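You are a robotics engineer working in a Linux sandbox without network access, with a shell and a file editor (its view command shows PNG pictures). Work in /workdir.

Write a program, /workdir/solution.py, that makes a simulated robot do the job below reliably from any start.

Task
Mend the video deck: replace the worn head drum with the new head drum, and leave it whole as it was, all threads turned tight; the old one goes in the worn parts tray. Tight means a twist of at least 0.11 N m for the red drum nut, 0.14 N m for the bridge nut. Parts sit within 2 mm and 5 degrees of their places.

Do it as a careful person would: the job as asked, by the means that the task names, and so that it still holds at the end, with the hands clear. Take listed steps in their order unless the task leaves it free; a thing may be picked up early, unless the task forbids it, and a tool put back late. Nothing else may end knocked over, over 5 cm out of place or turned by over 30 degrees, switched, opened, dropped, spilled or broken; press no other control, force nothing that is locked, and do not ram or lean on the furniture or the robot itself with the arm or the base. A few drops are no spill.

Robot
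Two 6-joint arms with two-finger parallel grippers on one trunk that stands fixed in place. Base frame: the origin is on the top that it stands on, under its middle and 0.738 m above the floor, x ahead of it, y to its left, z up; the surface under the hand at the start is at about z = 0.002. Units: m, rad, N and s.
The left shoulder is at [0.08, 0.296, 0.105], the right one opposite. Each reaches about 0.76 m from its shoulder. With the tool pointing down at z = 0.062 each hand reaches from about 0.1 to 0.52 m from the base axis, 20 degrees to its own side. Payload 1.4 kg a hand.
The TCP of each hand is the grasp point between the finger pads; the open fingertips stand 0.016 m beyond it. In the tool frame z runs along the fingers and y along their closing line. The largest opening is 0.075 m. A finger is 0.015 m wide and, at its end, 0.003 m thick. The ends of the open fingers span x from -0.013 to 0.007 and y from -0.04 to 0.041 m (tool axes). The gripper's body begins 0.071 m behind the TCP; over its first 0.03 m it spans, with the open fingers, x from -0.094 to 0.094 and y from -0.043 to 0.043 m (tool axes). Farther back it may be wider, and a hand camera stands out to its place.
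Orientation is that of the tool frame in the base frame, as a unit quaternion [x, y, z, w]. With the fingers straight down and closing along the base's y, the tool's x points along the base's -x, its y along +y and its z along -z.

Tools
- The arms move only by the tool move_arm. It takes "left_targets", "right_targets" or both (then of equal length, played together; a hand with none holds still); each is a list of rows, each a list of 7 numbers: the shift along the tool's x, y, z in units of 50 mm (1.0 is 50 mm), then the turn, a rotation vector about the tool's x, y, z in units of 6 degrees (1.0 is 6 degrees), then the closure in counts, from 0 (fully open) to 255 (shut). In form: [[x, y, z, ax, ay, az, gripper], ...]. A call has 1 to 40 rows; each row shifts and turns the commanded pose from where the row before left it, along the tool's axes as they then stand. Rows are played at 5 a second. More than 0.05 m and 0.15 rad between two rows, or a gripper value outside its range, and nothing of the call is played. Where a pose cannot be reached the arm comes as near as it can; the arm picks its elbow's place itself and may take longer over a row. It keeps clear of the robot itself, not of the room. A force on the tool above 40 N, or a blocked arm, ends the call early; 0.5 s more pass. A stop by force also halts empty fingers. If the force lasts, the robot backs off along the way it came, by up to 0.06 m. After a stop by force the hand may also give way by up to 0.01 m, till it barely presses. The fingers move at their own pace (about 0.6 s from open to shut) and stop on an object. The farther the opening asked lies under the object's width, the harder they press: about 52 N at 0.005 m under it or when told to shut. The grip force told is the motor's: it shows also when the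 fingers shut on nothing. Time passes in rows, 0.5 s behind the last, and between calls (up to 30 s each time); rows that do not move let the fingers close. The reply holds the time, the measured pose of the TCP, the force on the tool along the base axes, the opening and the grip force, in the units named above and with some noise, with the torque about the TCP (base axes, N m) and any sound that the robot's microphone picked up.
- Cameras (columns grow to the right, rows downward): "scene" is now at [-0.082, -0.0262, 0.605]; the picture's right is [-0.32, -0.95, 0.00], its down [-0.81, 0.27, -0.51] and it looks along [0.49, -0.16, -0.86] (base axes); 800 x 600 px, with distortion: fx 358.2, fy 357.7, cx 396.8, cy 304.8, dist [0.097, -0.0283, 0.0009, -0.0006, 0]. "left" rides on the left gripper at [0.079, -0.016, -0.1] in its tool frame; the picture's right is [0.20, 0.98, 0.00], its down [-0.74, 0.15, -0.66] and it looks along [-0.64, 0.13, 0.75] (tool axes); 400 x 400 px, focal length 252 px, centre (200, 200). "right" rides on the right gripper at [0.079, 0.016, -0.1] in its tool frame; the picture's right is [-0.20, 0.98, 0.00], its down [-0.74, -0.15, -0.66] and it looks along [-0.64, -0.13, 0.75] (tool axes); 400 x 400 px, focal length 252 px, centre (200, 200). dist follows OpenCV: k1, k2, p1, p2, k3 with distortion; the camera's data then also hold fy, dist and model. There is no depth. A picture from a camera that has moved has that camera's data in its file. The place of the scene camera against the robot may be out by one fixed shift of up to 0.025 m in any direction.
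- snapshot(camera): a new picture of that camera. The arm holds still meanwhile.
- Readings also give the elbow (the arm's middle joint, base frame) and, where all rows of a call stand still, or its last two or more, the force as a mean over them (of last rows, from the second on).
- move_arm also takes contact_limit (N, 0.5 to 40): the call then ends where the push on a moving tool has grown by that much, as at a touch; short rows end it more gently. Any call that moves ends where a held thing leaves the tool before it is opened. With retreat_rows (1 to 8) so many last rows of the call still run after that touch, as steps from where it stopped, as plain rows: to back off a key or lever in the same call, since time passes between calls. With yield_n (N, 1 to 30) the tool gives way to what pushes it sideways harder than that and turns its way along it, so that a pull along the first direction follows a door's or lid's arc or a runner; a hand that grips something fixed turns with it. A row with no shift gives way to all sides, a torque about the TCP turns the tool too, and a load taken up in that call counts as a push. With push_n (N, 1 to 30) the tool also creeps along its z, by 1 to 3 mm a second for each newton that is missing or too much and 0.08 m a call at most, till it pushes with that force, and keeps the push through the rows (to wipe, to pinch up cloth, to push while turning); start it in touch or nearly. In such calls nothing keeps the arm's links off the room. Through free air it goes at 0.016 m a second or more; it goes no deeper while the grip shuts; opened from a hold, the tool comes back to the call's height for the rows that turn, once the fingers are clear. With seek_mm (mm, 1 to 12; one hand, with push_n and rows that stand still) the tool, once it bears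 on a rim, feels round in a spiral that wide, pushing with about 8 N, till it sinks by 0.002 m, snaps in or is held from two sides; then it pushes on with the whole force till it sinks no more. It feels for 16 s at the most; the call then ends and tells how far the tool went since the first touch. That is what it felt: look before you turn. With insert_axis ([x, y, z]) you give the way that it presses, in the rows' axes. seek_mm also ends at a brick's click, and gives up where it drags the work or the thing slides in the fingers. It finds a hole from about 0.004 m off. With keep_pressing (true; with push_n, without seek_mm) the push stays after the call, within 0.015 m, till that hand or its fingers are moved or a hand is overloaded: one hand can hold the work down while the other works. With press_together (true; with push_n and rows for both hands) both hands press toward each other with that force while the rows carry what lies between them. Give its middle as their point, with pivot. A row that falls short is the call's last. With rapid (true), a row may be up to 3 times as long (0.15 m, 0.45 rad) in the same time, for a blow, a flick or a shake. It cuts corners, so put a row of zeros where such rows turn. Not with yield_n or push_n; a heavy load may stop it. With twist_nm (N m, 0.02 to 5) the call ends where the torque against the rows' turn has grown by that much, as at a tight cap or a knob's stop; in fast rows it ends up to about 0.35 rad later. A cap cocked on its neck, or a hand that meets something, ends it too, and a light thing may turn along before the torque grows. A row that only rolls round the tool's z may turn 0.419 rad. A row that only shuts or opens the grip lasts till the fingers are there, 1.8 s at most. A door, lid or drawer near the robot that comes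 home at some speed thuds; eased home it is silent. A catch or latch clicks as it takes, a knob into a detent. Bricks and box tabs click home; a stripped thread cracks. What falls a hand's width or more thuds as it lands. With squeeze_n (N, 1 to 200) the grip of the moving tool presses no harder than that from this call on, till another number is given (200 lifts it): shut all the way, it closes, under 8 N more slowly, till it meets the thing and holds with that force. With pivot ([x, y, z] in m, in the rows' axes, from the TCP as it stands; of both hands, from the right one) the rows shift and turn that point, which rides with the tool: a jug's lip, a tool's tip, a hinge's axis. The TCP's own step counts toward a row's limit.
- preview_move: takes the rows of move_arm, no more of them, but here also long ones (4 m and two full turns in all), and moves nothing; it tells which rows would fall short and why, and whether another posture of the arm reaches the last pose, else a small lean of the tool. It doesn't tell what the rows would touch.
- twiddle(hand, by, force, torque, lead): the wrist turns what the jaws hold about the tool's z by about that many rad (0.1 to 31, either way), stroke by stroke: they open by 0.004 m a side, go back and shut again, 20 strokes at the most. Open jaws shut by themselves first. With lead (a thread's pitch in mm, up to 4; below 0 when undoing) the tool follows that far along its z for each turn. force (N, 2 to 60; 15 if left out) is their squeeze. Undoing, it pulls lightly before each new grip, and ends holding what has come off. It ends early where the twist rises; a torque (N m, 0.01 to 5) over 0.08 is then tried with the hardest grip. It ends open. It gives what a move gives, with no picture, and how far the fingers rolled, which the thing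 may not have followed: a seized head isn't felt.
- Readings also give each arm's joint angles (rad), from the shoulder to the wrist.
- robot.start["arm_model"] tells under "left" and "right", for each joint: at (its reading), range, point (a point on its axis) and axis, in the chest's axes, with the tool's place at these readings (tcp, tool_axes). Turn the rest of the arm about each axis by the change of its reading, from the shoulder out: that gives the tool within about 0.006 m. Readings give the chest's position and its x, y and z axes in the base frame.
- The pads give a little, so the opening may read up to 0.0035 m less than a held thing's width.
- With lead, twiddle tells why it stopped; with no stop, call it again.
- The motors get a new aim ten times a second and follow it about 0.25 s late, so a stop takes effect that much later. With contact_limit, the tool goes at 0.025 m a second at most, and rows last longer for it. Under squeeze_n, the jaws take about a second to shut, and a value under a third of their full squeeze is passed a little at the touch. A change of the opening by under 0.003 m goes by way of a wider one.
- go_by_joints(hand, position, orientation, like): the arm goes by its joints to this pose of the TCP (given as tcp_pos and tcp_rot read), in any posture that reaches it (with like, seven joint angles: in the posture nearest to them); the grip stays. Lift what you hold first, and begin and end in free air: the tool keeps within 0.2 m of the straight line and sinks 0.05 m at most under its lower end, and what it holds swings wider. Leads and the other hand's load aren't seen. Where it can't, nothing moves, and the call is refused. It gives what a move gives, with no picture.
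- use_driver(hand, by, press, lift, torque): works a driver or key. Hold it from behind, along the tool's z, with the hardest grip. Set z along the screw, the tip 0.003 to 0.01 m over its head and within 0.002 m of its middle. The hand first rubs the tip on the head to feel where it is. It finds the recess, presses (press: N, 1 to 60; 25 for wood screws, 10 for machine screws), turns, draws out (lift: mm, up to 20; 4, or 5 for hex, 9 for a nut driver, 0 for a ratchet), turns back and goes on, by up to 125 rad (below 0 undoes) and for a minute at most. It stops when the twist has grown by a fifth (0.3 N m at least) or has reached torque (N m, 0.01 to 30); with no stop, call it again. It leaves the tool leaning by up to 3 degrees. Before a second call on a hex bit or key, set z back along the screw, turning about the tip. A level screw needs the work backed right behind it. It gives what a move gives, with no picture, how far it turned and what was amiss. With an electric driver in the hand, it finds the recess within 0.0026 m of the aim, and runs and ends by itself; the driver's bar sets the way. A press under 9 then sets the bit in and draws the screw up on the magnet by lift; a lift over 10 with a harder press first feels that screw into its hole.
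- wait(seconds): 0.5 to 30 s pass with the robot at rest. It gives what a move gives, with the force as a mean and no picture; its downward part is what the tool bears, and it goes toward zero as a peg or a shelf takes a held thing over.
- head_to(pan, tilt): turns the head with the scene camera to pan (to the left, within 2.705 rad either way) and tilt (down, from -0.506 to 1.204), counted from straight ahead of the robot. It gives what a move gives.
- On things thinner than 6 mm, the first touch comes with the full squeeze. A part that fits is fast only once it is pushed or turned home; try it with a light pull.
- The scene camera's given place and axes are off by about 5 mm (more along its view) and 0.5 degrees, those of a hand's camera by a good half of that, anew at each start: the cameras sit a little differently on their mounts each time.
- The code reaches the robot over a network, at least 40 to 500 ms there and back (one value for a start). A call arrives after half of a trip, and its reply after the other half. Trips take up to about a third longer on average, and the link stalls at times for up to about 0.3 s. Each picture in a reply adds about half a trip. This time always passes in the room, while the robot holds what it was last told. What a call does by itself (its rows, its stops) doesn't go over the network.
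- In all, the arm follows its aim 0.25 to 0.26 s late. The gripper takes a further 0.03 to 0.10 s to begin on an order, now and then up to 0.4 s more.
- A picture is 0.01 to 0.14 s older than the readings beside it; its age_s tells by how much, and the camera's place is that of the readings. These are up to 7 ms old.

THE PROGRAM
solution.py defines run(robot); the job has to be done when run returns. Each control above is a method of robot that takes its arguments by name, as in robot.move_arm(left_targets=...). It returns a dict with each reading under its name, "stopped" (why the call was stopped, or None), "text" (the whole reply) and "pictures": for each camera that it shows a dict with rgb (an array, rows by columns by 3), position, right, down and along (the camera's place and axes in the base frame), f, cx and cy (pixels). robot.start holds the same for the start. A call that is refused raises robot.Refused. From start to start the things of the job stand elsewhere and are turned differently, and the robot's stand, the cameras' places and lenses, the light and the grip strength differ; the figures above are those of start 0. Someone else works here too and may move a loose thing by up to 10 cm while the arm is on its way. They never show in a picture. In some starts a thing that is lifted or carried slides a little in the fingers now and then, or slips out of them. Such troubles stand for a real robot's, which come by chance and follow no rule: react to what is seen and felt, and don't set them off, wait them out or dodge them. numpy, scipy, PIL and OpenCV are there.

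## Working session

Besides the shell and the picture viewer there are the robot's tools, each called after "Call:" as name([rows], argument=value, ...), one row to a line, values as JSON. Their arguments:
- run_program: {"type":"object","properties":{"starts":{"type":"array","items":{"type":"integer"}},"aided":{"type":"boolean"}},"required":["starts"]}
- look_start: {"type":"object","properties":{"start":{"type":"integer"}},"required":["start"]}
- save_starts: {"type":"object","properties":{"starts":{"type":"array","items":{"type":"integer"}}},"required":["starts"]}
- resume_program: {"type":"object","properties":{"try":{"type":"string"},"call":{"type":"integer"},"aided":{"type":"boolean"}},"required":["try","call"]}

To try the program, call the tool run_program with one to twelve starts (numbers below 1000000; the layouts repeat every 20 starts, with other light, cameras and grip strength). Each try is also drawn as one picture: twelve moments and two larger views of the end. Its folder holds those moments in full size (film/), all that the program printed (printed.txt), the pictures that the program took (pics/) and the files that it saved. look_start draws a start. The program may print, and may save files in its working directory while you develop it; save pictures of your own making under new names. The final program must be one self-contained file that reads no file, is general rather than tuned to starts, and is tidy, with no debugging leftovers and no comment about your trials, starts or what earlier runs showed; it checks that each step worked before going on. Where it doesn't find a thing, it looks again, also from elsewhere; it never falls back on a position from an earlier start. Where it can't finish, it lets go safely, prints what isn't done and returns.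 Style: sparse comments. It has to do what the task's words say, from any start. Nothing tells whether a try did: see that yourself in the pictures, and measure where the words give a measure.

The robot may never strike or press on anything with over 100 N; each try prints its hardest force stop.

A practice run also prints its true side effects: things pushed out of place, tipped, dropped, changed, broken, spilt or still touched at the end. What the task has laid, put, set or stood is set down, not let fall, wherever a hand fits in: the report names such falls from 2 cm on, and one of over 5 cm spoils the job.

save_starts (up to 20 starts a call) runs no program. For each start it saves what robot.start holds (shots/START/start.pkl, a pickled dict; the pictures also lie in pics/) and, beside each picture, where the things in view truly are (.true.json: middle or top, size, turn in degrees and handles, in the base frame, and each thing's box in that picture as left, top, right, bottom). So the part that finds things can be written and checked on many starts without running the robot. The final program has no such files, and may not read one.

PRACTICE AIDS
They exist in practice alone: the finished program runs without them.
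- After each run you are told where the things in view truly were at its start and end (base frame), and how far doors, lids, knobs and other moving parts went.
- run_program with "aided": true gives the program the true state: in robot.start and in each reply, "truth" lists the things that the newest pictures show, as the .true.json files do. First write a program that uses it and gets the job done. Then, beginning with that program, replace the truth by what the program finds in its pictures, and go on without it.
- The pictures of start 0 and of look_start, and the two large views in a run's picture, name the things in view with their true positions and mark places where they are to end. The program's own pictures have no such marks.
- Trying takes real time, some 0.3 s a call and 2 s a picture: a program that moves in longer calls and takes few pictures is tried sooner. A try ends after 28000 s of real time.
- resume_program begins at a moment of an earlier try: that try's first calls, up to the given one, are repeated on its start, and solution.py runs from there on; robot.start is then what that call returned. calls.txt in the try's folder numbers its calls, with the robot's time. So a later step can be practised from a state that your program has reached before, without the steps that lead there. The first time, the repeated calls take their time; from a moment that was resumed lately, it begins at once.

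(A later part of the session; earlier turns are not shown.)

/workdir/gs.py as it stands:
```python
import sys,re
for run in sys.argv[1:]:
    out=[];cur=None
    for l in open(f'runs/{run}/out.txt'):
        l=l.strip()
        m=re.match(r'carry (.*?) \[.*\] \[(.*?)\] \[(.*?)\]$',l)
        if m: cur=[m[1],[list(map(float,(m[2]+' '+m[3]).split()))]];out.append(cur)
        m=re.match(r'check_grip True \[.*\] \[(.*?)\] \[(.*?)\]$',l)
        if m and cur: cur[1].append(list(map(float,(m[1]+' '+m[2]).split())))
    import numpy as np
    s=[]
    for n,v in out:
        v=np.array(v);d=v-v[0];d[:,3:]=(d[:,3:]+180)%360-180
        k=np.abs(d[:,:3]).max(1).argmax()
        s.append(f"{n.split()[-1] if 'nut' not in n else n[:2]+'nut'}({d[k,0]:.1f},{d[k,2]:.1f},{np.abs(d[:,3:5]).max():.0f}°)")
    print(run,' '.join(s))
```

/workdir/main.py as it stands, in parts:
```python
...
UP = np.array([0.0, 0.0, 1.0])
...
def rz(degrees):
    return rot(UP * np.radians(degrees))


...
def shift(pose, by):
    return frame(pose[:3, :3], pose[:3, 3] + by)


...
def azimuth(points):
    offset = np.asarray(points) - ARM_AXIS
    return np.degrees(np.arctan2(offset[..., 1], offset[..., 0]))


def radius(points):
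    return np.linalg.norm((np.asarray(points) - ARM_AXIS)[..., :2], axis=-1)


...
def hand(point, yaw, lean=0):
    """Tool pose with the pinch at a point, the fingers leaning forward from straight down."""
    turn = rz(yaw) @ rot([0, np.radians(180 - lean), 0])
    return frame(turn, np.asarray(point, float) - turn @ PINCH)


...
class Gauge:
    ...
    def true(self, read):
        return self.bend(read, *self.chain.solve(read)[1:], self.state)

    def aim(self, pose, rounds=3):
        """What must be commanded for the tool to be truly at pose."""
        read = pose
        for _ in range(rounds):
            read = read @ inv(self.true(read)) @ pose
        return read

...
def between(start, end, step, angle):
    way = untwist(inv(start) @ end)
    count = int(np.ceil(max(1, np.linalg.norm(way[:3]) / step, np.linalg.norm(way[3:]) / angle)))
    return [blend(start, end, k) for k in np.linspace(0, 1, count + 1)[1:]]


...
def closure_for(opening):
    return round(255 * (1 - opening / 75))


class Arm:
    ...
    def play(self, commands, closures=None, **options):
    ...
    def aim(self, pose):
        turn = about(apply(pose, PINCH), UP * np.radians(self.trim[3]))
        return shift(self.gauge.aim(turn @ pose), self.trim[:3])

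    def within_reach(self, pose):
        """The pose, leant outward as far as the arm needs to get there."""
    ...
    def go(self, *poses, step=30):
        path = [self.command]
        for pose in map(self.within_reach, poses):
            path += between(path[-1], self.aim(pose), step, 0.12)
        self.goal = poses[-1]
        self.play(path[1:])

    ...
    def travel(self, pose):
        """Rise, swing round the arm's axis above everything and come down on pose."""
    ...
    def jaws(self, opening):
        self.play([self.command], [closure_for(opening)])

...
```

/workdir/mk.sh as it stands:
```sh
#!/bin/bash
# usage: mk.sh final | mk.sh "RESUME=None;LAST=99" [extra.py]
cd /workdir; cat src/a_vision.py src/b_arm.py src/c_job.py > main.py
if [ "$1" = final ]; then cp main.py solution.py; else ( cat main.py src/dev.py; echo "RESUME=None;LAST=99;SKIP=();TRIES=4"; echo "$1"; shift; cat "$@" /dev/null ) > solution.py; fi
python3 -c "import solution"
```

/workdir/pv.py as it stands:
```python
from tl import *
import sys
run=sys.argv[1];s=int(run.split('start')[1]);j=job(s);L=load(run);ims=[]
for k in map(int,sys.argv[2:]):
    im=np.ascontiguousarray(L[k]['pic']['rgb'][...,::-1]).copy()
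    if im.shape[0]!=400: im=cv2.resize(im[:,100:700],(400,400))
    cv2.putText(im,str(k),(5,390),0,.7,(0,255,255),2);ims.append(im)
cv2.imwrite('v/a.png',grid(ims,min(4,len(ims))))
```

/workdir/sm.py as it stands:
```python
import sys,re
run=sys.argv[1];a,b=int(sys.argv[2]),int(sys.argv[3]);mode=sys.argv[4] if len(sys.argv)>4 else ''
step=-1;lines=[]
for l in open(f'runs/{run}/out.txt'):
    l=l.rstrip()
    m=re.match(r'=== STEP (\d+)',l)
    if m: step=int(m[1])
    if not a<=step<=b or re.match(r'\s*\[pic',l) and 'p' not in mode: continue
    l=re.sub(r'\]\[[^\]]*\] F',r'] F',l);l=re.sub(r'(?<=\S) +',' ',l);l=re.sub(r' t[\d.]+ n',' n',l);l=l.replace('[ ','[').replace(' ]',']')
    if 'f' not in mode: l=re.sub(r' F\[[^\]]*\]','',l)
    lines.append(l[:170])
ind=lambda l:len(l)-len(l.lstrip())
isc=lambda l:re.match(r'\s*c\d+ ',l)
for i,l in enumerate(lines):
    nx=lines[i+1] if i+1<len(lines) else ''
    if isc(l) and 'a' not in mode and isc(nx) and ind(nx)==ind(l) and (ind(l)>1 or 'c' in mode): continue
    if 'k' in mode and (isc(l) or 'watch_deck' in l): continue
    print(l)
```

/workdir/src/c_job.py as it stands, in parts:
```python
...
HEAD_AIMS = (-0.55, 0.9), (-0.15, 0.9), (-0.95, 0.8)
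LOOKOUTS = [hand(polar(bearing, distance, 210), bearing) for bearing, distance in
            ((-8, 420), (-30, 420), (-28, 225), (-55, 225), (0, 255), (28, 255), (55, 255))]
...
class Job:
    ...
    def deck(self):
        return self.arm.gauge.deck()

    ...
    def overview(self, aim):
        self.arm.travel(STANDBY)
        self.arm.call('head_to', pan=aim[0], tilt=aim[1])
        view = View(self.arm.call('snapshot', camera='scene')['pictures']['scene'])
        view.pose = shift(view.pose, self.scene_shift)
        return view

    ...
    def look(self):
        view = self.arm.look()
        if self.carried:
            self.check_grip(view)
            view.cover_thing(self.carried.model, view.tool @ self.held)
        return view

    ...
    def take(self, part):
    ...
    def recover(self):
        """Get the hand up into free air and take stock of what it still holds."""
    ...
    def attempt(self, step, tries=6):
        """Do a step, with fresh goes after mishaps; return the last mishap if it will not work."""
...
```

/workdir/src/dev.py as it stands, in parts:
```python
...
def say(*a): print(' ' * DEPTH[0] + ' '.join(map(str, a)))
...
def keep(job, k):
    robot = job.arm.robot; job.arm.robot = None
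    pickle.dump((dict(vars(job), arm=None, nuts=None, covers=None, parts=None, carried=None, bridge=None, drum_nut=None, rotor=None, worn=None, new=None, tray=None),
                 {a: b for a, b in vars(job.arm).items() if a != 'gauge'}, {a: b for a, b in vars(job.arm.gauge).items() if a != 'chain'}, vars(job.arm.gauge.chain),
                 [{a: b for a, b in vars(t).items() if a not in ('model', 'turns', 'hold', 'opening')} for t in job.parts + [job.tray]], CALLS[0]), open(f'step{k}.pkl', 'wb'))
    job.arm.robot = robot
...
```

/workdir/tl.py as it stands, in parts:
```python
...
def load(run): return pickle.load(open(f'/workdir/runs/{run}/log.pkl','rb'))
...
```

Call:
run_program(starts=[13,14,15,18,19,11])

```text
start 13: the program ran to its end; ended at 1207 s after 608 calls; force stops 0; side effects: none; picture: runs/020_start13/film.png
truly, at the start (base frame, m): video deck middle [0.347, -0.277, 0.056], turned -34.0 degrees; new head drum middle [0.485, -0.472, 0.013], turned -137.0 degrees; drum rotor middle [0.361, -0.256, 0.071], turned -34.0 degrees; earth bridge middle [0.361, -0.256, 0.097], turned -34.0 degrees; bridge nut middle [0.308, -0.22, 0.11], turned -34.0 degrees; bridge nut middle [0.414, -0.293, 0.11], turned -35.0 degrees; worn head drum middle [0.361, -0.256, 0.055], turned -34.0 degrees; worn parts tray top [0.135, -0.125, 0.006], turned -57.0 degrees; drum pad middle [0.516, -0.378, 0.007], turned -45.0 degrees; video deck leaflet middle [0.514, -0.044, 0.135], turned -38.0 degrees; worn parts tray middle [0.135, -0.125, 0.017], turned -57.0 degrees
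truly, at the end (base frame, m): video deck middle [0.347, -0.277, 0.056], turned -35.0 degrees; new head drum middle [0.361, -0.256, 0.055], turned -142.0 degrees; drum rotor middle [0.361, -0.256, 0.071], turned -75.0 degrees; earth bridge middle [0.361, -0.256, 0.097], turned -35.0 degrees; bridge nut middle [0.309, -0.22, 0.11], turned 26.0 degrees; bridge nut middle [0.414, -0.293, 0.11], turned 78.0 degrees; worn head drum middle [0.149, -0.115, 0.017], turned 33.0 degrees; worn parts tray top [0.135, -0.125, 0.006], turned -57.0 degrees; video deck leaflet middle [0.514, -0.044, 0.135], turned -38.0 degrees; worn parts tray middle [0.135, -0.125, 0.017], turned -57.0 degrees
all steps done
mishaps: []

start 14: the program ran to its end; ended at 768 s after 296 calls; force stops 0; side effects: none; picture: runs/020_start14/film.png
truly, at the start (base frame, m): video deck middle [0.43, -0.251, 0.056], turned -32.0 degrees; new head drum middle [0.403, -0.519, 0.011], turned -167.0 degrees; drum rotor middle [0.444, -0.23, 0.071], turned -32.0 degrees; earth bridge middle [0.444, -0.23, 0.097], turned -32.0 degrees; bridge nut middle [0.39, -0.196, 0.11], turned -32.0 degrees; bridge nut middle [0.498, -0.265, 0.11], turned -32.0 degrees; worn head drum middle [0.444, -0.23, 0.055], turned -32.0 degrees; worn parts tray top [0.233, -0.124, 0.006], turned -48.0 degrees; drum pad middle [0.552, -0.413, 0.007], turned -45.0 degrees; worn parts tray middle [0.233, -0.124, 0.017], turned -48.0 degrees; video deck leaflet middle [0.558, -0.031, 0.135], turned -44.0 degrees
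truly, at the end (base frame, m): video deck middle [0.43, -0.252, 0.056], turned -32.0 degrees; drum rotor middle [0.505, -0.221, 0.043], turned -41.0 degrees; earth bridge middle [0.271, -0.459, 0.006], turned -98.0 degrees; red drum nut middle [0.409, -0.405, 0.009], turned -42.0 degrees; bridge nut middle [0.326, -0.345, 0.009], turned -33.0 degrees; bridge nut middle [0.362, -0.379, 0.009], turned -58.0 degrees; worn head drum middle [0.443, -0.231, 0.055], turned -32.0 degrees; worn parts tray top [0.233, -0.124, 0.006], turned -48.0 degrees; video deck leaflet middle [0.558, -0.031, 0.135], turned -44.0 degrees; worn parts tray middle [0.233, -0.124, 0.017], turned -48.0 degrees
GAVE UP in take off the rotor the rotor is not in sight
mishaps: ['the arm stopped: stopped in row 7 (right hand): the held thing left the tool; the commanded pose is now the measured one call 197', 'the rotor is not in sight call 232', 'the rotor is not in sight call 264', 'the rotor is not in sight call 296']

start 15: the program ran to its end; ended at 1258 s after 620 calls; force stops 0; side effects: none; picture: runs/020_start15/film.png
truly, at the start (base frame, m): video deck middle [0.415, -0.253, 0.056], turned -33.0 degrees; new head drum middle [0.643, -0.369, 0.013], turned -141.0 degrees; drum rotor middle [0.429, -0.232, 0.071], turned -33.0 degrees; earth bridge middle [0.429, -0.232, 0.097], turned -33.0 degrees; red drum nut middle [0.428, -0.232, 0.083], turned -33.0 degrees; bridge nut middle [0.375, -0.198, 0.11], turned -33.0 degrees; bridge nut middle [0.482, -0.267, 0.11], turned -33.0 degrees; worn head drum middle [0.429, -0.232, 0.055], turned -33.0 degrees; worn parts tray top [0.185, -0.122, 0.006], turned -51.0 degrees; drum pad middle [0.552, -0.413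, 0.007], turned -45.0 degrees; video deck leaflet middle [0.61, -0.104, 0.135], turned -41.0 degrees; worn parts tray middle [0.185, -0.122, 0.017], turned -51.0 degrees
truly, at the end (base frame, m): video deck middle [0.414, -0.253, 0.056], turned -33.0 degrees; new head drum middle [0.428, -0.232, 0.055], turned -157.0 degrees; drum rotor middle [0.428, -0.232, 0.071], turned -88.0 degrees; earth bridge middle [0.428, -0.233, 0.097], turned -33.0 degrees; bridge nut middle [0.374, -0.198, 0.11], turned 80.0 degrees; bridge nut middle [0.482, -0.267, 0.11], turned 51.0 degrees; worn head drum middle [0.185, -0.124, 0.017], turned 40.0 degrees; worn parts tray top [0.185, -0.122, 0.006], turned -51.0 degrees; worn parts tray middle [0.185, -0.122, 0.017], turned -51.0 degrees
all steps done
mishaps: []

start 18: the program ran to its end; ended at 1417 s after 605 calls; force stops 0; side effects: none; picture: runs/020_start18/film.png
truly, at the start (base frame, m): video deck middle [0.386, -0.216, 0.056], turned -45.0 degrees; new head drum middle [0.55, -0.308, 0.023], turned 77.0 degrees; drum rotor middle [0.404, -0.199, 0.071], turned -45.0 degrees; earth bridge middle [0.404, -0.199, 0.097], turned -45.0 degrees; red drum nut middle [0.404, -0.199, 0.083], turned -45.0 degrees; bridge nut middle [0.359, -0.153, 0.11], turned -45.0 degrees; bridge nut middle [0.449, -0.244, 0.11], turned -45.0 degrees; worn head drum middle [0.404, -0.199, 0.055], turned -45.0 degrees; worn parts tray top [0.198, -0.052, 0.006], turned -39.0 degrees; drum pad middle [0.568, -0.286, 0.007], turned -45.0 degrees; worn parts tray middle [0.198, -0.052, 0.017], turned -39.0 degrees; video deck leaflet middle [0.542, 0.012, 0.135], turned -50.0 degrees
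truly, at the end (base frame, m): video deck middle [0.385, -0.218, 0.056], turned -45.0 degrees; new head drum middle [0.403, -0.2, 0.055], turned 123.0 degrees; drum rotor middle [0.403, -0.2, 0.071], turned -114.0 degrees; earth bridge middle [0.403, -0.201, 0.097], turned -45.0 degrees; bridge nut middle [0.358, -0.155, 0.11], turned -17.0 degrees; bridge nut middle [0.448, -0.246, 0.11], turned -24.0 degrees; worn head drum middle [0.194, -0.052, 0.017], turned 51.0 degrees; worn parts tray top [0.198, -0.052, 0.006], turned -39.0 degrees; worn parts tray middle [0.198, -0.052, 0.017], turned -39.0 degrees; video deck leaflet middle [0.542, 0.012, 0.135], turned -50.0 degrees
all steps done
mishaps: []

start 19: the program ran to its end; ended at 1332 s after 600 calls; force stops 0; side effects: none; picture: runs/020_start19/film.png
truly, at the start (base frame, m): video deck middle [0.435, -0.231, 0.056], turned -52.0 degrees; new head drum middle [0.505, -0.517, 0.013], turned 129.0 degrees; drum rotor middle [0.454, -0.216, 0.071], turned -52.0 degrees; earth bridge middle [0.454, -0.216, 0.097], turned -52.0 degrees; red drum nut middle [0.454, -0.216, 0.083], turned -52.0 degrees; bridge nut middle [0.415, -0.165, 0.11], turned -52.0 degrees; bridge nut middle [0.493, -0.267, 0.11], turned -52.0 degrees; worn head drum middle [0.454, -0.216, 0.055], turned -52.0 degrees; worn parts tray top [0.263, -0.074, 0.006], turned -63.0 degrees; drum pad middle [0.587, -0.378, 0.007], turned -45.0 degrees; worn parts tray middle [0.263, -0.074, 0.017], turned -63.0 degrees; video deck leaflet middle [0.603, -0.039, 0.135], turned -39.0 degrees
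truly, at the end (base frame, m): video deck middle [0.436, -0.231, 0.056], turned -52.0 degrees; new head drum middle [0.455, -0.216, 0.055], turned 30.0 degrees; drum rotor middle [0.456, -0.216, 0.071], turned -92.0 degrees; earth bridge middle [0.455, -0.215, 0.097], turned -52.0 degrees; bridge nut middle [0.416, -0.165, 0.11], turned 1.0 degrees; bridge nut middle [0.494, -0.267, 0.11], turned -16.0 degrees; worn head drum middle [0.263, -0.075, 0.017], turned 27.0 degrees; worn parts tray top [0.263, -0.074, 0.006], turned -63.0 degrees; worn parts tray middle [0.263, -0.074, 0.017], turned -63.0 degrees; video deck leaflet middle [0.603, -0.039, 0.135], turned -39.0 degrees
all steps done
mishaps: []

start 11: the program ran to its end; ended at 1430 s after 624 calls; force stops 0; side effects: none; picture: runs/020_start11/film.png
truly, at the start (base frame, m): video deck middle [0.402, -0.188, 0.056], turned -45.0 degrees; new head drum middle [0.579, -0.315, 0.023], turned -26.0 degrees; drum rotor middle [0.419, -0.17, 0.071], turned -45.0 degrees; earth bridge middle [0.419, -0.17, 0.097], turned -45.0 degrees; red drum nut middle [0.419, -0.17, 0.083], turned -45.0 degrees; bridge nut middle [0.374, -0.125, 0.11], turned -45.0 degrees; bridge nut middle [0.465, -0.215, 0.11], turned -45.0 degrees; worn head drum middle [0.419, -0.17, 0.055], turned -45.0 degrees; worn parts tray top [0.153, -0.071, 0.006], turned -41.0 degrees; drum pad middle [0.546, -0.317, 0.007], turned -52.0 degrees; video deck leaflet middle [0.583, -0.047, 0.135], turned -43.0 degrees; worn parts tray middle [0.153, -0.071, 0.017], turned -41.0 degrees
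truly, at the end (base frame, m): video deck middle [0.403, -0.187, 0.056], turned -45.0 degrees; new head drum middle [0.42, -0.169, 0.055], turned -75.0 degrees; drum rotor middle [0.42, -0.17, 0.071], turned -46.0 degrees; earth bridge middle [0.42, -0.169, 0.097], turned -45.0 degrees; bridge nut middle [0.375, -0.125, 0.11], turned -17.0 degrees; bridge nut middle [0.466, -0.215, 0.11], turned -8.0 degrees; worn head drum middle [0.154, -0.071, 0.017], turned 50.0 degrees; worn parts tray top [0.153, -0.071, 0.006], turned -41.0 degrees; worn parts tray middle [0.153, -0.071, 0.017], turned -41.0 degrees; video deck leaflet middle [0.583, -0.047, 0.135], turned -43.0 degrees
all steps done
mishaps: []
```

```bash
cd /workdir; python3 sm.py 020_start14 5 5 ap | grep -v correct | sed -n '8,50p'; sed -n '195,200p' runs/020_start14/calls.txt | cut -c1-250; export OMP_NUM_THREADS=1; python3 - <<'E'
from tl import *
L=load('020_start14');print([(k,e['call'],e['cam']) for k,e in enumerate(L) if e['call']>190][:14])
E
```

```text
  [pic 37 call 188]
  watch_deck [0.96, 0.96] deck [423.3 -253.8 0.4] -32.69 res [0.2 -0.5 0.1] 0.05
 sight_seated rotor [0.4, 0.83, 0.83, 0.83, 0.42] h 0.78 [-0.3 -0.3 0.8] [0.1 -0.2 -0.1]
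 c189 n4 deck[-0.7 24.5 77.4] h-32.7 l0.1 lag[-0.5 0.2 2.1] Mz0.0 w57.8
 c190 n1 deck[-1. 24.4 75.4] h-32.7 l0.3 lag[-1.1 0.2 2.] Mz0.03 w57.8
c191 n1 deck[-1. 25.9 74.4] h-32.6 l0.3 lag[-0.3 1.5 1.] Mz-0.04 w41.0
 [pic 38 call 192]
carry rotor [0.76] [-3.6 -0.1 17.] [179.7 -0.8 179.8]
draw_off rotor
 c193 n2 deck[-1.1 25.6 82.4] h-32.6 l0.3 lag[-0.5 1.3 0.1] Mz-0.02 w41.0
 c194 n2 deck[-0.4 24.1 89.4] h-32.7 l0.3 lag[-0.8 -0.4 0.1] Mz-0.03 w41.0
 c195 n2 deck[-0.4 24.9 95.2] h-32.6 l0.3 lag[-0.4 0.4 -1.1] Mz0.01 w41.0
 c196 n2 deck[-0.8 25.8 103.] h-32.4 l0.3 lag[-0.2 1.3 -0.2] Mz0.02 w41.0
park rotor
 choose_spot [330. -465. 1.] [0. 0. -1.2]
 >> stopped in row 7 (right hand): the held thing left the tool; the commanded pose is now the measured one
 c197 n20 deck[25.2 -31.2 145.1] h-26.6 l2.6 lag[0. 0. 0.] Mz0.06 w7.2
 !! MISHAP the arm stopped: stopped in row 7 (right hand): the held thing left the tool; the commanded pose is now the measured one call 197
recover
 c199 n1 deck[23.7 -29.2 144.7] h-26.0 l2.5 lag[-0.2 2.6 -0.4] Mz-0.01 w13.9
 c200 n3 deck[22.9 -28.8 164.6] h-26.1 l5.9 lag[-0.5 3.3 -5.5] Mz-0.01 w13.9
 c201 n3 deck[23.6 -28.6 165.5] h-26.1 l6.0 lag[0.2 3.1 -4.6] Mz0.0 w13.9
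pick rotor
 c203 n1 deck[24. -28.7 165.4] h-26.1 l6.1 lag[0.2 -0.3 -0.1] Mz0.0 w74.6
 locate rotor
  c204 n7 deck[24.1 -29.2 123.9] h1.0 l0.1 lag[-0.6 0. -0.7] Mz-0.01 w74.6
  [pic 39 call 205]
  sight rotor False [0.06, 0.33, 0.24, 0.31, 0.25, 0.26, 0.24, 0.22, 0.22] guess [428.4 -291.5 1.] ->
  c206 n3 deck[24.6 -27.7 166.3] h1.3 l7.8 lag[0.8 1.1 -3.3] Mz0.04 w74.6
  [pic 40 call 207]
  candidates rotor []
  overview
   c208 n26 deck[-171.1 -421.3 165.] h-91.7 l9.9 lag[-0.7 -1.1 0.5] Mz-0.03 w74.6
   [pic 41 call 210]
  candidates rotor [array([529.4, -232.4, 4.])]
  c211 n36 deck[77.6 73.6 87.1] h8.1 l12.2 lag[-1.1 -1.4 2.6] Mz-0.01 w74.6
  [pic 42 call 212]
  sight rotor False [0.1, 0.23, 0.26, 0.22, 0.22, 0.24, 0.19, 0.21, 0.24] guess [529.4 -232.4 4.] ->
  c213 n13 deck[101.1 -61.8 206.9] h-8.1 l19.9 lag[-0.8 -2. -2.7] Mz-0.08 w74.6
  [pic 43 call 214]
  candidates rotor []
  c215 n8 deck[139.8 -214.7 208.3] h-29.9 l19.6 lag[1.3 -0. -1.3] Mz0.01 w74.6
  [pic 44 call 216]
195 537.4 s move_arm
196 538.5 s move_arm
197 540.7 s move_arm
198 542.3 s wait
199 543.4 s move_arm
200 544.8 s move_arm
[(38, 192, 'right'), (39, 205, 'right'), (40, 207, 'right'), (41, 210, 'scene'), (42, 212, 'right'), (43, 214, 'right'), (44, 216, 'right'), (45, 218, 'right'), (46, 220, 'right'), (47, 222, 'right'), (48, 224, 'right'), (49, 226, 'right'), (50, 229, 'scene'), (51, 232, 'scene')]
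```

View /workdir/runs/020_start14/film.png

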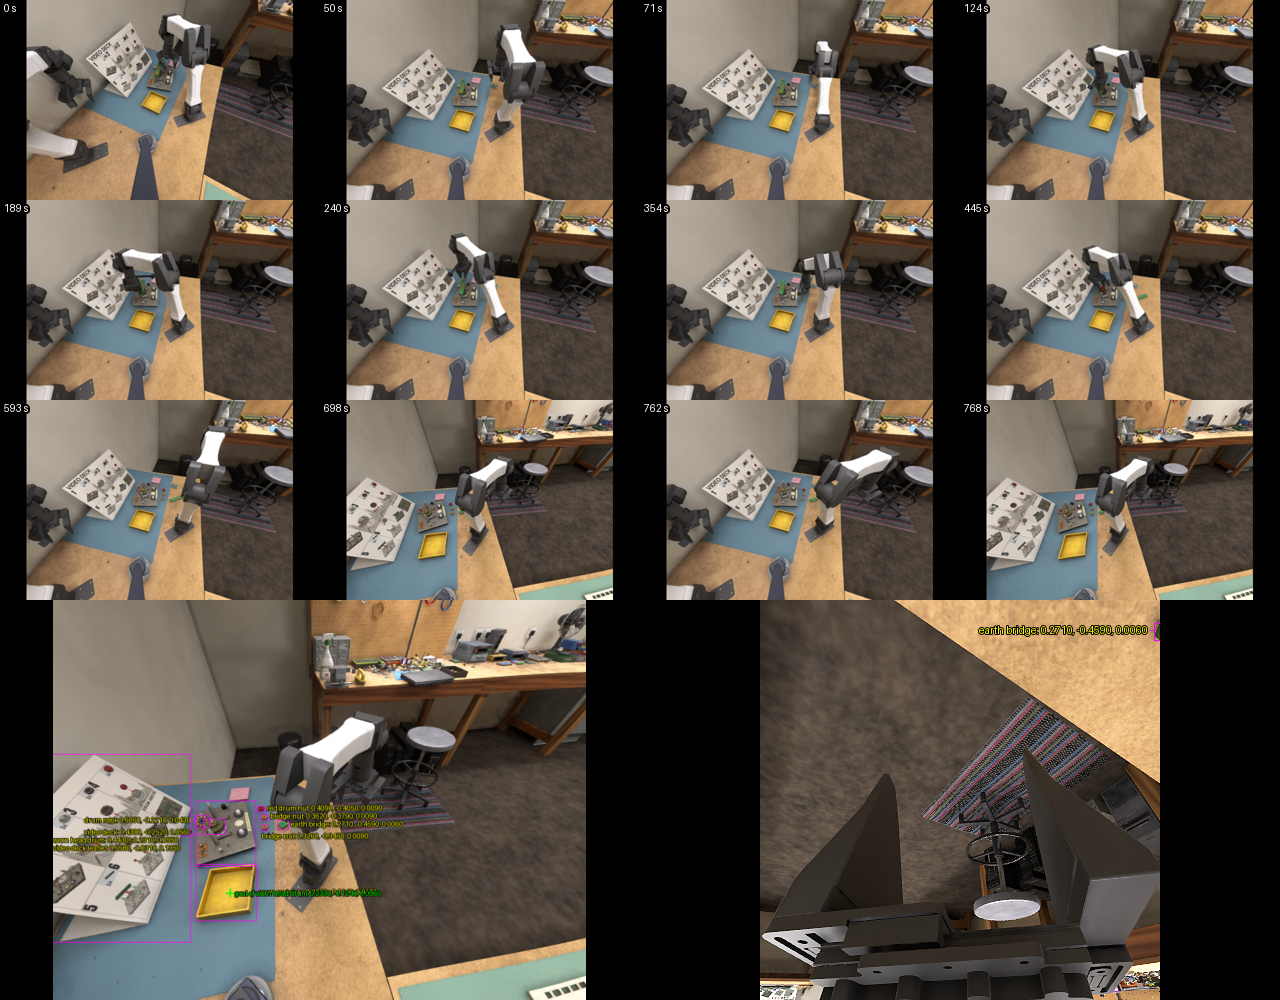

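```bash
cd /workdir && export OMP_NUM_THREADS=1; python3 pv.py 020_start14 38 39 40 41 42 43 47 48
```

```text
(no output)
```

View /workdir/v/a.png

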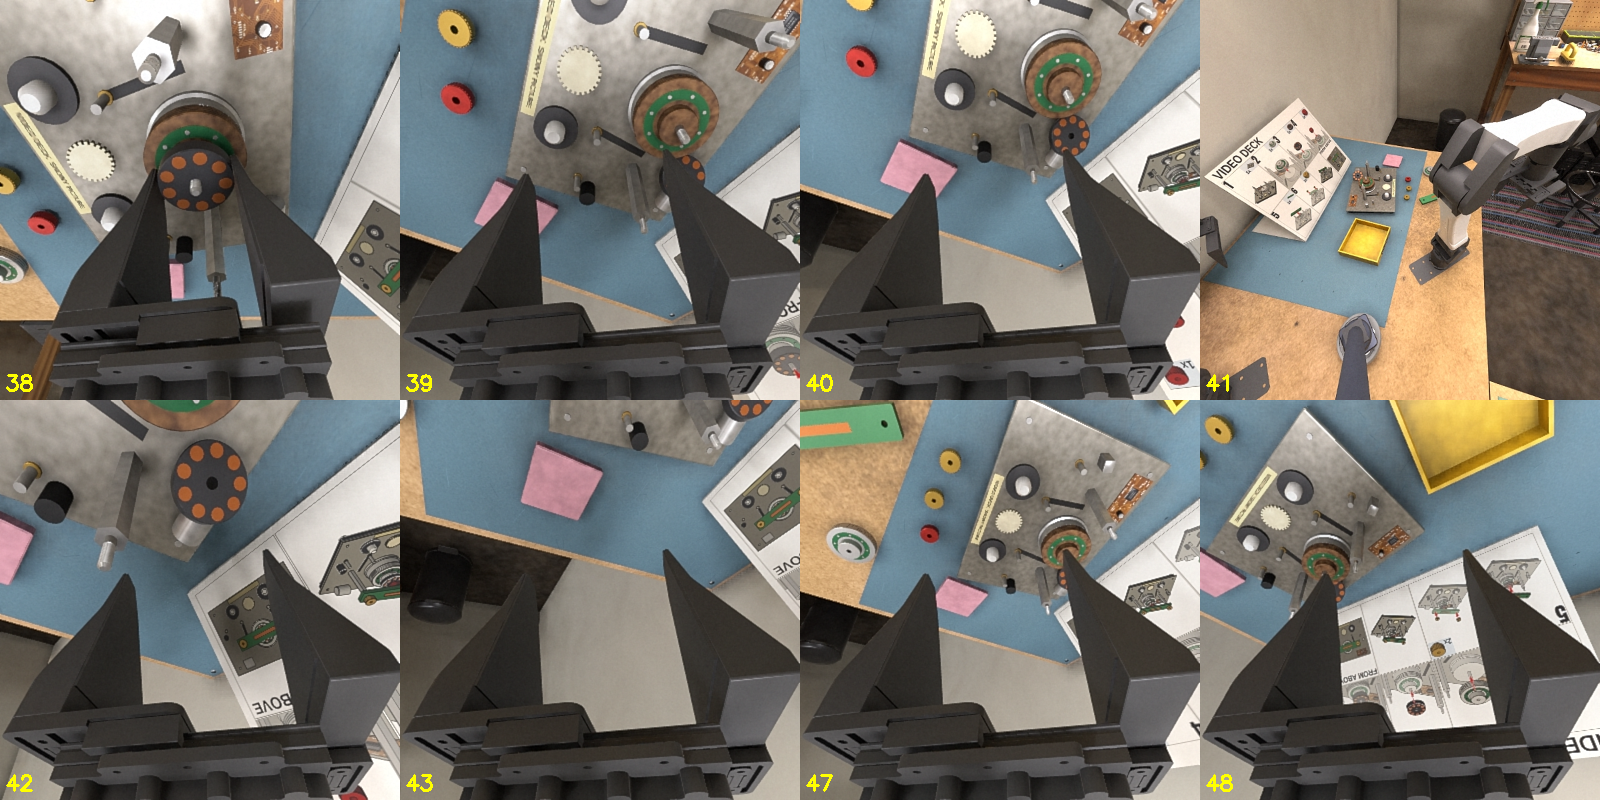

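```bash
cd /workdir && sed -i 's/check_grip True /check_grip \\w+ /' gs.py && python3 gs.py 019_start{7,8,9,10} 020_start{11,13,14,15,18,19}; for s in 11 13 15 18 19; do echo start $s; grep -E "goes_on|miss \[" runs/020_start$s/out.txt | awk '/goes_on/{print p3,"|",p2,"|",p1,"|",$0} /miss/{p4=p3;p3=p2;p2=p1;s=$0;sub(/.*miss /,"",s);sub(/ trim.*/,"",s);p1=s}' | sed 's/  */ /g; s/\[ /\[/g; s/aside.*//; s/goes_on//' | cut -c1-170; done; grep -h -i -E "sound|thud|click|crack|heard" runs/020_*/out.txt runs/018_start6/out.txt | sort | uniq -c
```

```text
019_start7 finut(0.0,0.0,0°) senut(-0.1,0.0,0°) bridge(-0.1,0.3,0°) drnut(0.0,-0.2,0°) rotor(0.3,-0.5,1°) drum(0.1,-0.2,0°) drum(-0.4,0.3,0°) rotor(-0.3,0.6,1°) drnut(0.0,0.2,0°) bridge(0.0,0.2,0°) senut(0.1,-0.1,0°) finut(-0.1,0.2,0°)
019_start8 finut(0.0,0.8,0°) senut(-0.2,-0.6,0°) bridge(0.1,0.3,1°) drnut(0.1,0.2,0°) rotor(-0.5,0.6,1°) drum(0.0,0.0,0°) drum(0.2,-0.2,0°) drum(0.2,-0.3,0°) drum(-0.3,0.2,0°) rotor(0.3,-0.4,1°) drnut(0.0,0.2,0°) bridge(0.2,-0.4,0°) senut(5.6,0.0,0°) finut(0.0,0.3,0°)
019_start9 finut(0.0,-0.5,0°) senut(-0.2,-0.2,0°) bridge(0.3,-0.2,0°) drnut(0.1,-0.2,0°) rotor(0.0,2.9,1°) drum(0.2,0.0,0°) drum(-1.0,1.7,1°) drum(-0.4,0.3,0°) rotor(0.5,-0.6,1°) drnut(0.0,0.3,0°) bridge(-0.1,0.3,0°) senut(0.0,0.3,0°) finut(0.0,0.5,0°)
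019_start10 finut(-0.1,-0.5,0°) senut(-0.1,-0.5,0°) bridge(0.1,-0.1,0°) drnut(0.1,-0.3,0°) rotor(-0.6,0.7,0°) drum(0.3,-0.3,0°) drum(0.1,0.0,0°) rotor(0.5,-0.7,1°) drnut(-0.1,0.2,0°) bridge(-0.1,0.3,1°) senut(0.0,0.5,0°) finut(0.0,0.4,0°)
020_start11 finut(-0.1,0.1,0°) senut(-0.1,0.0,0°) bridge(0.2,2.6,1°) drnut(0.0,-0.3,0°) rotor(0.0,0.1,0°) drum(0.1,0.0,0°) drum(-1.5,0.4,0°) drum(-0.1,0.0,0°) rotor(0.6,-0.8,1°) drnut(-0.1,-0.7,0°) bridge(0.3,2.9,1°) senut(0.0,1.0,0°) finut(0.0,7.5,0°)
020_start13 finut(0.0,0.0,0°) senut(0.0,0.0,0°) bridge(0.0,0.0,0°) drnut(0.1,-0.1,0°) rotor(-0.5,0.4,0°) drum(0.3,-0.4,0°) drum(-0.1,0.0,0°) rotor(-0.1,0.3,1°) drnut(-0.1,-0.2,0°) bridge(0.0,0.0,0°) senut(-0.1,0.3,0°) finut(0.0,0.3,0°)
020_start14 finut(0.0,0.0,0°) senut(0.4,1.9,0°) bridge(-0.1,0.2,0°) drnut(0.0,-0.2,0°) rotor(0.0,0.0,0°)
020_start15 finut(-0.1,-0.3,0°) senut(0.0,0.0,0°) bridge(0.0,0.2,1°) drnut(0.0,-0.9,0°) rotor(-1.0,2.0,2°) drum(0.3,-0.1,1°) drum(-2.1,0.9,1°) drum(-0.4,0.6,1°) rotor(-0.5,0.9,1°) drnut(0.1,1.1,0°) bridge(1.2,-0.3,1°) senut(0.8,2.3,0°) finut(0.0,0.4,0°)
020_start18 finut(-0.1,-0.6,0°) senut(0.0,0.1,0°) bridge(0.1,0.2,0°) drnut(0.0,-0.3,0°) rotor(-0.6,0.9,0°) drum(0.1,0.1,0°) drum(0.4,-0.3,0°) rotor(0.3,-0.5,1°) drnut(-0.1,0.5,0°) bridge(0.0,0.4,1°) senut(0.0,0.4,0°) finut(-0.1,0.9,0°)
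020_start19 finut(-0.1,0.1,0°) senut(-4.0,0.4,0°) bridge(0.4,4.0,1°) drnut(0.0,-0.3,0°) rotor(-0.6,0.6,0°) drum(0.3,-0.1,0°) drum(0.2,-0.1,0°) rotor(0.4,-0.6,1°) drnut(-0.1,0.5,0°) bridge(0.6,3.5,1°) senut(0.0,0.5,0°) finut(-0.1,0.7,0°)
start 11
[-0. -0.9 -0.8 0. ] | [0.9 -0.5 -1. 0. ] | [1.1 0.2 -0.3 0.1] |  new head drum True 
[-0.1 -0.1 0.4 0.1] | [-0.1 0.7 -0.1 0.1] | [0.4 0. -0.9 -0.1] |  rotor True 
[1. -0. 0.3 -0. ] | [0.3 -0.7 -0.2 -0. ] | [-0.4 -0.7 -0.9 -0. ] |  drum nut True 
[0.5 -0.6 1.3 -0.1] | [0.4 -0.8 2.3 -0.1] | [-0.4 0.2 0.2 -0.1] |  bridge True 
[-1.2 -0.5 0. 0.1] | [0.4 -0.5 3.7 0.1] | [-0.1 -0.5 0.4 -0.1] |  second bridge nut True 
[-0. 0.5 2.4 0. ] | [-0.5 0.2 -0.2 -0. ] | [-0.7 0.2 1.3 -0.1] |  first bridge nut True 
start 13
[-0.3 0.3 -0.3 0.1] | [0.4 0. 1. 0.1] | [-0.2 0.3 -0.5 0.1] |  new head drum True 
[-0.3 -0.6 -0.8 0. ] | [0.4 -0. -0.7 -0.3] | [0.6 0.2 -0.4 -0.4] |  rotor True 
[0.7 0. 0. -0.3] | [0.3 -1.4 -2.2 -0.4] | [-0.1 -0.6 -2. -0.4] |  drum nut True 
[0.1 -1. 0.3 -0. ] | [0.2 -0.9 0.2 -0.1] | [0.7 -0.3 0. -0.1] |  bridge True 
[0.3 0.6 0.1 0.1] | [-0.2 0.6 -0.5 -0.2] | [0.2 0. 0.4 -0.2] |  second bridge nut True 
[-0.6 -0.4 -0.6 -0.1] | [1.1 0.5 0.9 -0. ] | [-0.1 -0.1 -0.6 -0.2] |  first bridge nut True 
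start 15
[0. 0.9 1.2 0.1] | [-0.3 0.7 0.1 -0. ] | [0.8 -0.3 0.6 -0.2] |  new head drum True 
[-1.1 -0.8 -0.3 -0.1] | [0.2 -0.2 3.5 -0.4] | [0.4 -0.7 0.7 -0.4] |  rotor True 
[-0.1 0.2 3. -0.1] | [0.9 1. 2.2 0. ] | [-0.2 0.4 -0.5 -0. ] |  drum nut True 
[0.1 0. 1.4 0. ] | [-0.5 0.2 -0.9 0.3] | [-0.9 -1.3 0.3 -0.1] |  bridge True 
[0.3 -0.4 -1. 0.1] | [0.2 -0.3 0.8 -0.1] | [-0.3 0.1 1.2 -0. ] |  second bridge nut True 
[-0. -0.1 -0.8 0. ] | [0.2 -0.5 0.1 0.2] | [0.2 -0.1 1. 0.1] |  first bridge nut True 
start 18
[0.8 0.5 1.7 -0.1] | [0.5 -0.6 -0.5 -0.1] | [-0.7 -0.8 -1.1 -0.1] |  new head drum True 
[0.4 0.2 0.9 0.1] | [0. -0.1 -0. -0.2] | [0.5 -0.1 -0.5 0.2] |  rotor True 
[-0. 0.7 0.8 -0.1] | [0. 0.5 0.2 -0.1] | [0.1 0.8 -0.2 -0.1] |  drum nut True 
[0.6 -0.1 1.7 -0.2] | [0.3 0.5 1.5 0.4] | [-1. -0.5 -1.7 0.1] |  bridge True 
[-1. -0.7 -2.6 -0.3] | [-0. -0.9 1.4 -0.3] | [-0.4 -0.5 -1.1 -0.1] |  second bridge nut True 
[0.2 0.4 -0.9 -0.1] | [-0.4 -0.8 0. -0.2] | [-0.5 0.2 0.4 0.1] |  first bridge nut False 
[-0. 0.3 0.8 -0.2] | [0.1 0.1 -0.7 -0. ] | [-0.8 -0.2 -0.2 -0. ] |  first bridge nut True 
start 19
[-0. -0.6 1.1 -0.2] | [-0.2 -0.5 0.8 -0. ] | [0.2 0.5 1.9 0.3] |  new head drum True 
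[-0.4 -0.5 -1.8 -0.2] | [1.4 0.6 1.2 -0.3] | [0.9 -0.3 -1.3 -0.3] |  rotor True 
[-0.5 0.2 -0.6 -0. ] | [0.3 -0.7 2.8 -0. ] | [0. -1. 0.5 -0.1] |  drum nut True 
[0.4 -0.5 -0.3 -0. ] | [-0.4 -0.4 -1.4 -0.1] | [0.4 -0.7 1.3 -0.1] |  bridge True 
[-0.8 0.5 -0.2 0. ] | [0.8 -0.1 3.9 -0.2] | [1.3 -0.5 0.9 -0.3] |  second bridge nut True 
[0.7 0.2 -0.3 0.2] | [-0.7 0. -0.6 -0.2] | [-0.6 -0.6 0.3 -0.4] |  first bridge nut True 
```

```bash
cd /workdir && python3 -c "
import json;t=json.load(open('shots/9/pics/000_scene.true.json'));t=t if isinstance(t,list) else t['things']
for x in t[:3]: print(x)"; cat > e14.py <<'E'
def extra(job):
    arm = job.arm; seed = int(abs(arm.robot.start['right_tcp_pos'][0]) * 1e4); rng = np.random.default_rng(seed)
    drop_bridge = seed % 4 == 0
    def tour():
        centre = job.deck[:3, 3] * [1, 1, 0]; bearing = azimuth(centre)
        for out, aside, height, yaw, lean in [(-50, 0, 175, 0, 5), (-10, 30, 150, -70, 10), (40, 10, 152, 0, 22), (0, -40, 145, 70, 10), (-60, 0, 200, 0, 20), (-100, 0, 145, 0, 0)]:
            point = centre + rz(bearing) @ [max(out, 215 - radius(centre)), aside, height]
            arm.go(hand(point, bearing + yaw, lean)); arm.look()
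    def drop(part):
        job.take(part)
        up = rng.uniform(15, 45); side = rz(rng.uniform(0, 360)) @ [rng.uniform(2, 14), 0, 0]
        a = arm.within_reach(shift(arm.goal, UP * up + side / 2)); b = arm.within_reach(shift(a, UP * 15 + side))
        path = between(arm.command, arm.aim(a), 27, .12); rest = between(path[-1], arm.aim(b), 27, .12)
        c = closure_for(min(75, part.width + 6)); arm.goal = b
        say('DROP', part.name, up, side)
        job.carried = None; part.pose = None
        arm.play(path + rest, [255] * (len(path) - 1) + [c] * (len(rest) + 1))
        arm.jaws(75); arm.travel(shift(arm.goal, UP * max(0, 160 - arm.goal[2, 3]))); arm.look()
    for part in job.covers + [job.worn]:
        if part is job.bridge and not drop_bridge: m = job.attempt(partial(job.set_aside, part), 2)
        else: m = job.attempt(partial(drop, part), 1)
        if m or part is job.bridge and drop_bridge: break
    job.recover(); arm.jaws(75); say('TOUR'); tour()
    for lookout in LOOKOUTS: arm.travel(lookout); arm.look()
    job.overview(HEAD_AIMS[0]); keep(job, 99)
E
./mk.sh "TRIES=4;LAST=1" e14.py
```

```text
{'name': 'video deck', 'centre': [0.368, -0.225, 0.056], 'size': [0.24, 0.18, 0.108], 'yaw': -67.0, 'tilt': 0, 'foot_top_z': [0.002, 0.111], 'box': [321, 228, 468, 338]}
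{'name': 'new head drum', 'centre': [0.605, -0.332, 0.022], 'size': [0.062, 0.062, 0.022], 'yaw': -149.0, 'tilt': 17, 'foot_top_z': [0.002, 0.041], 'box': [384, 185, 403, 202]}
{'name': 'drum rotor', 'centre': [0.391, -0.216, 0.071], 'size': [0.042, 0.042, 0.01], 'yaw': -67.0, 'tilt': 0, 'foot_top_z': [0.066, 0.076], 'box': [377, 244, 397, 260]}
```

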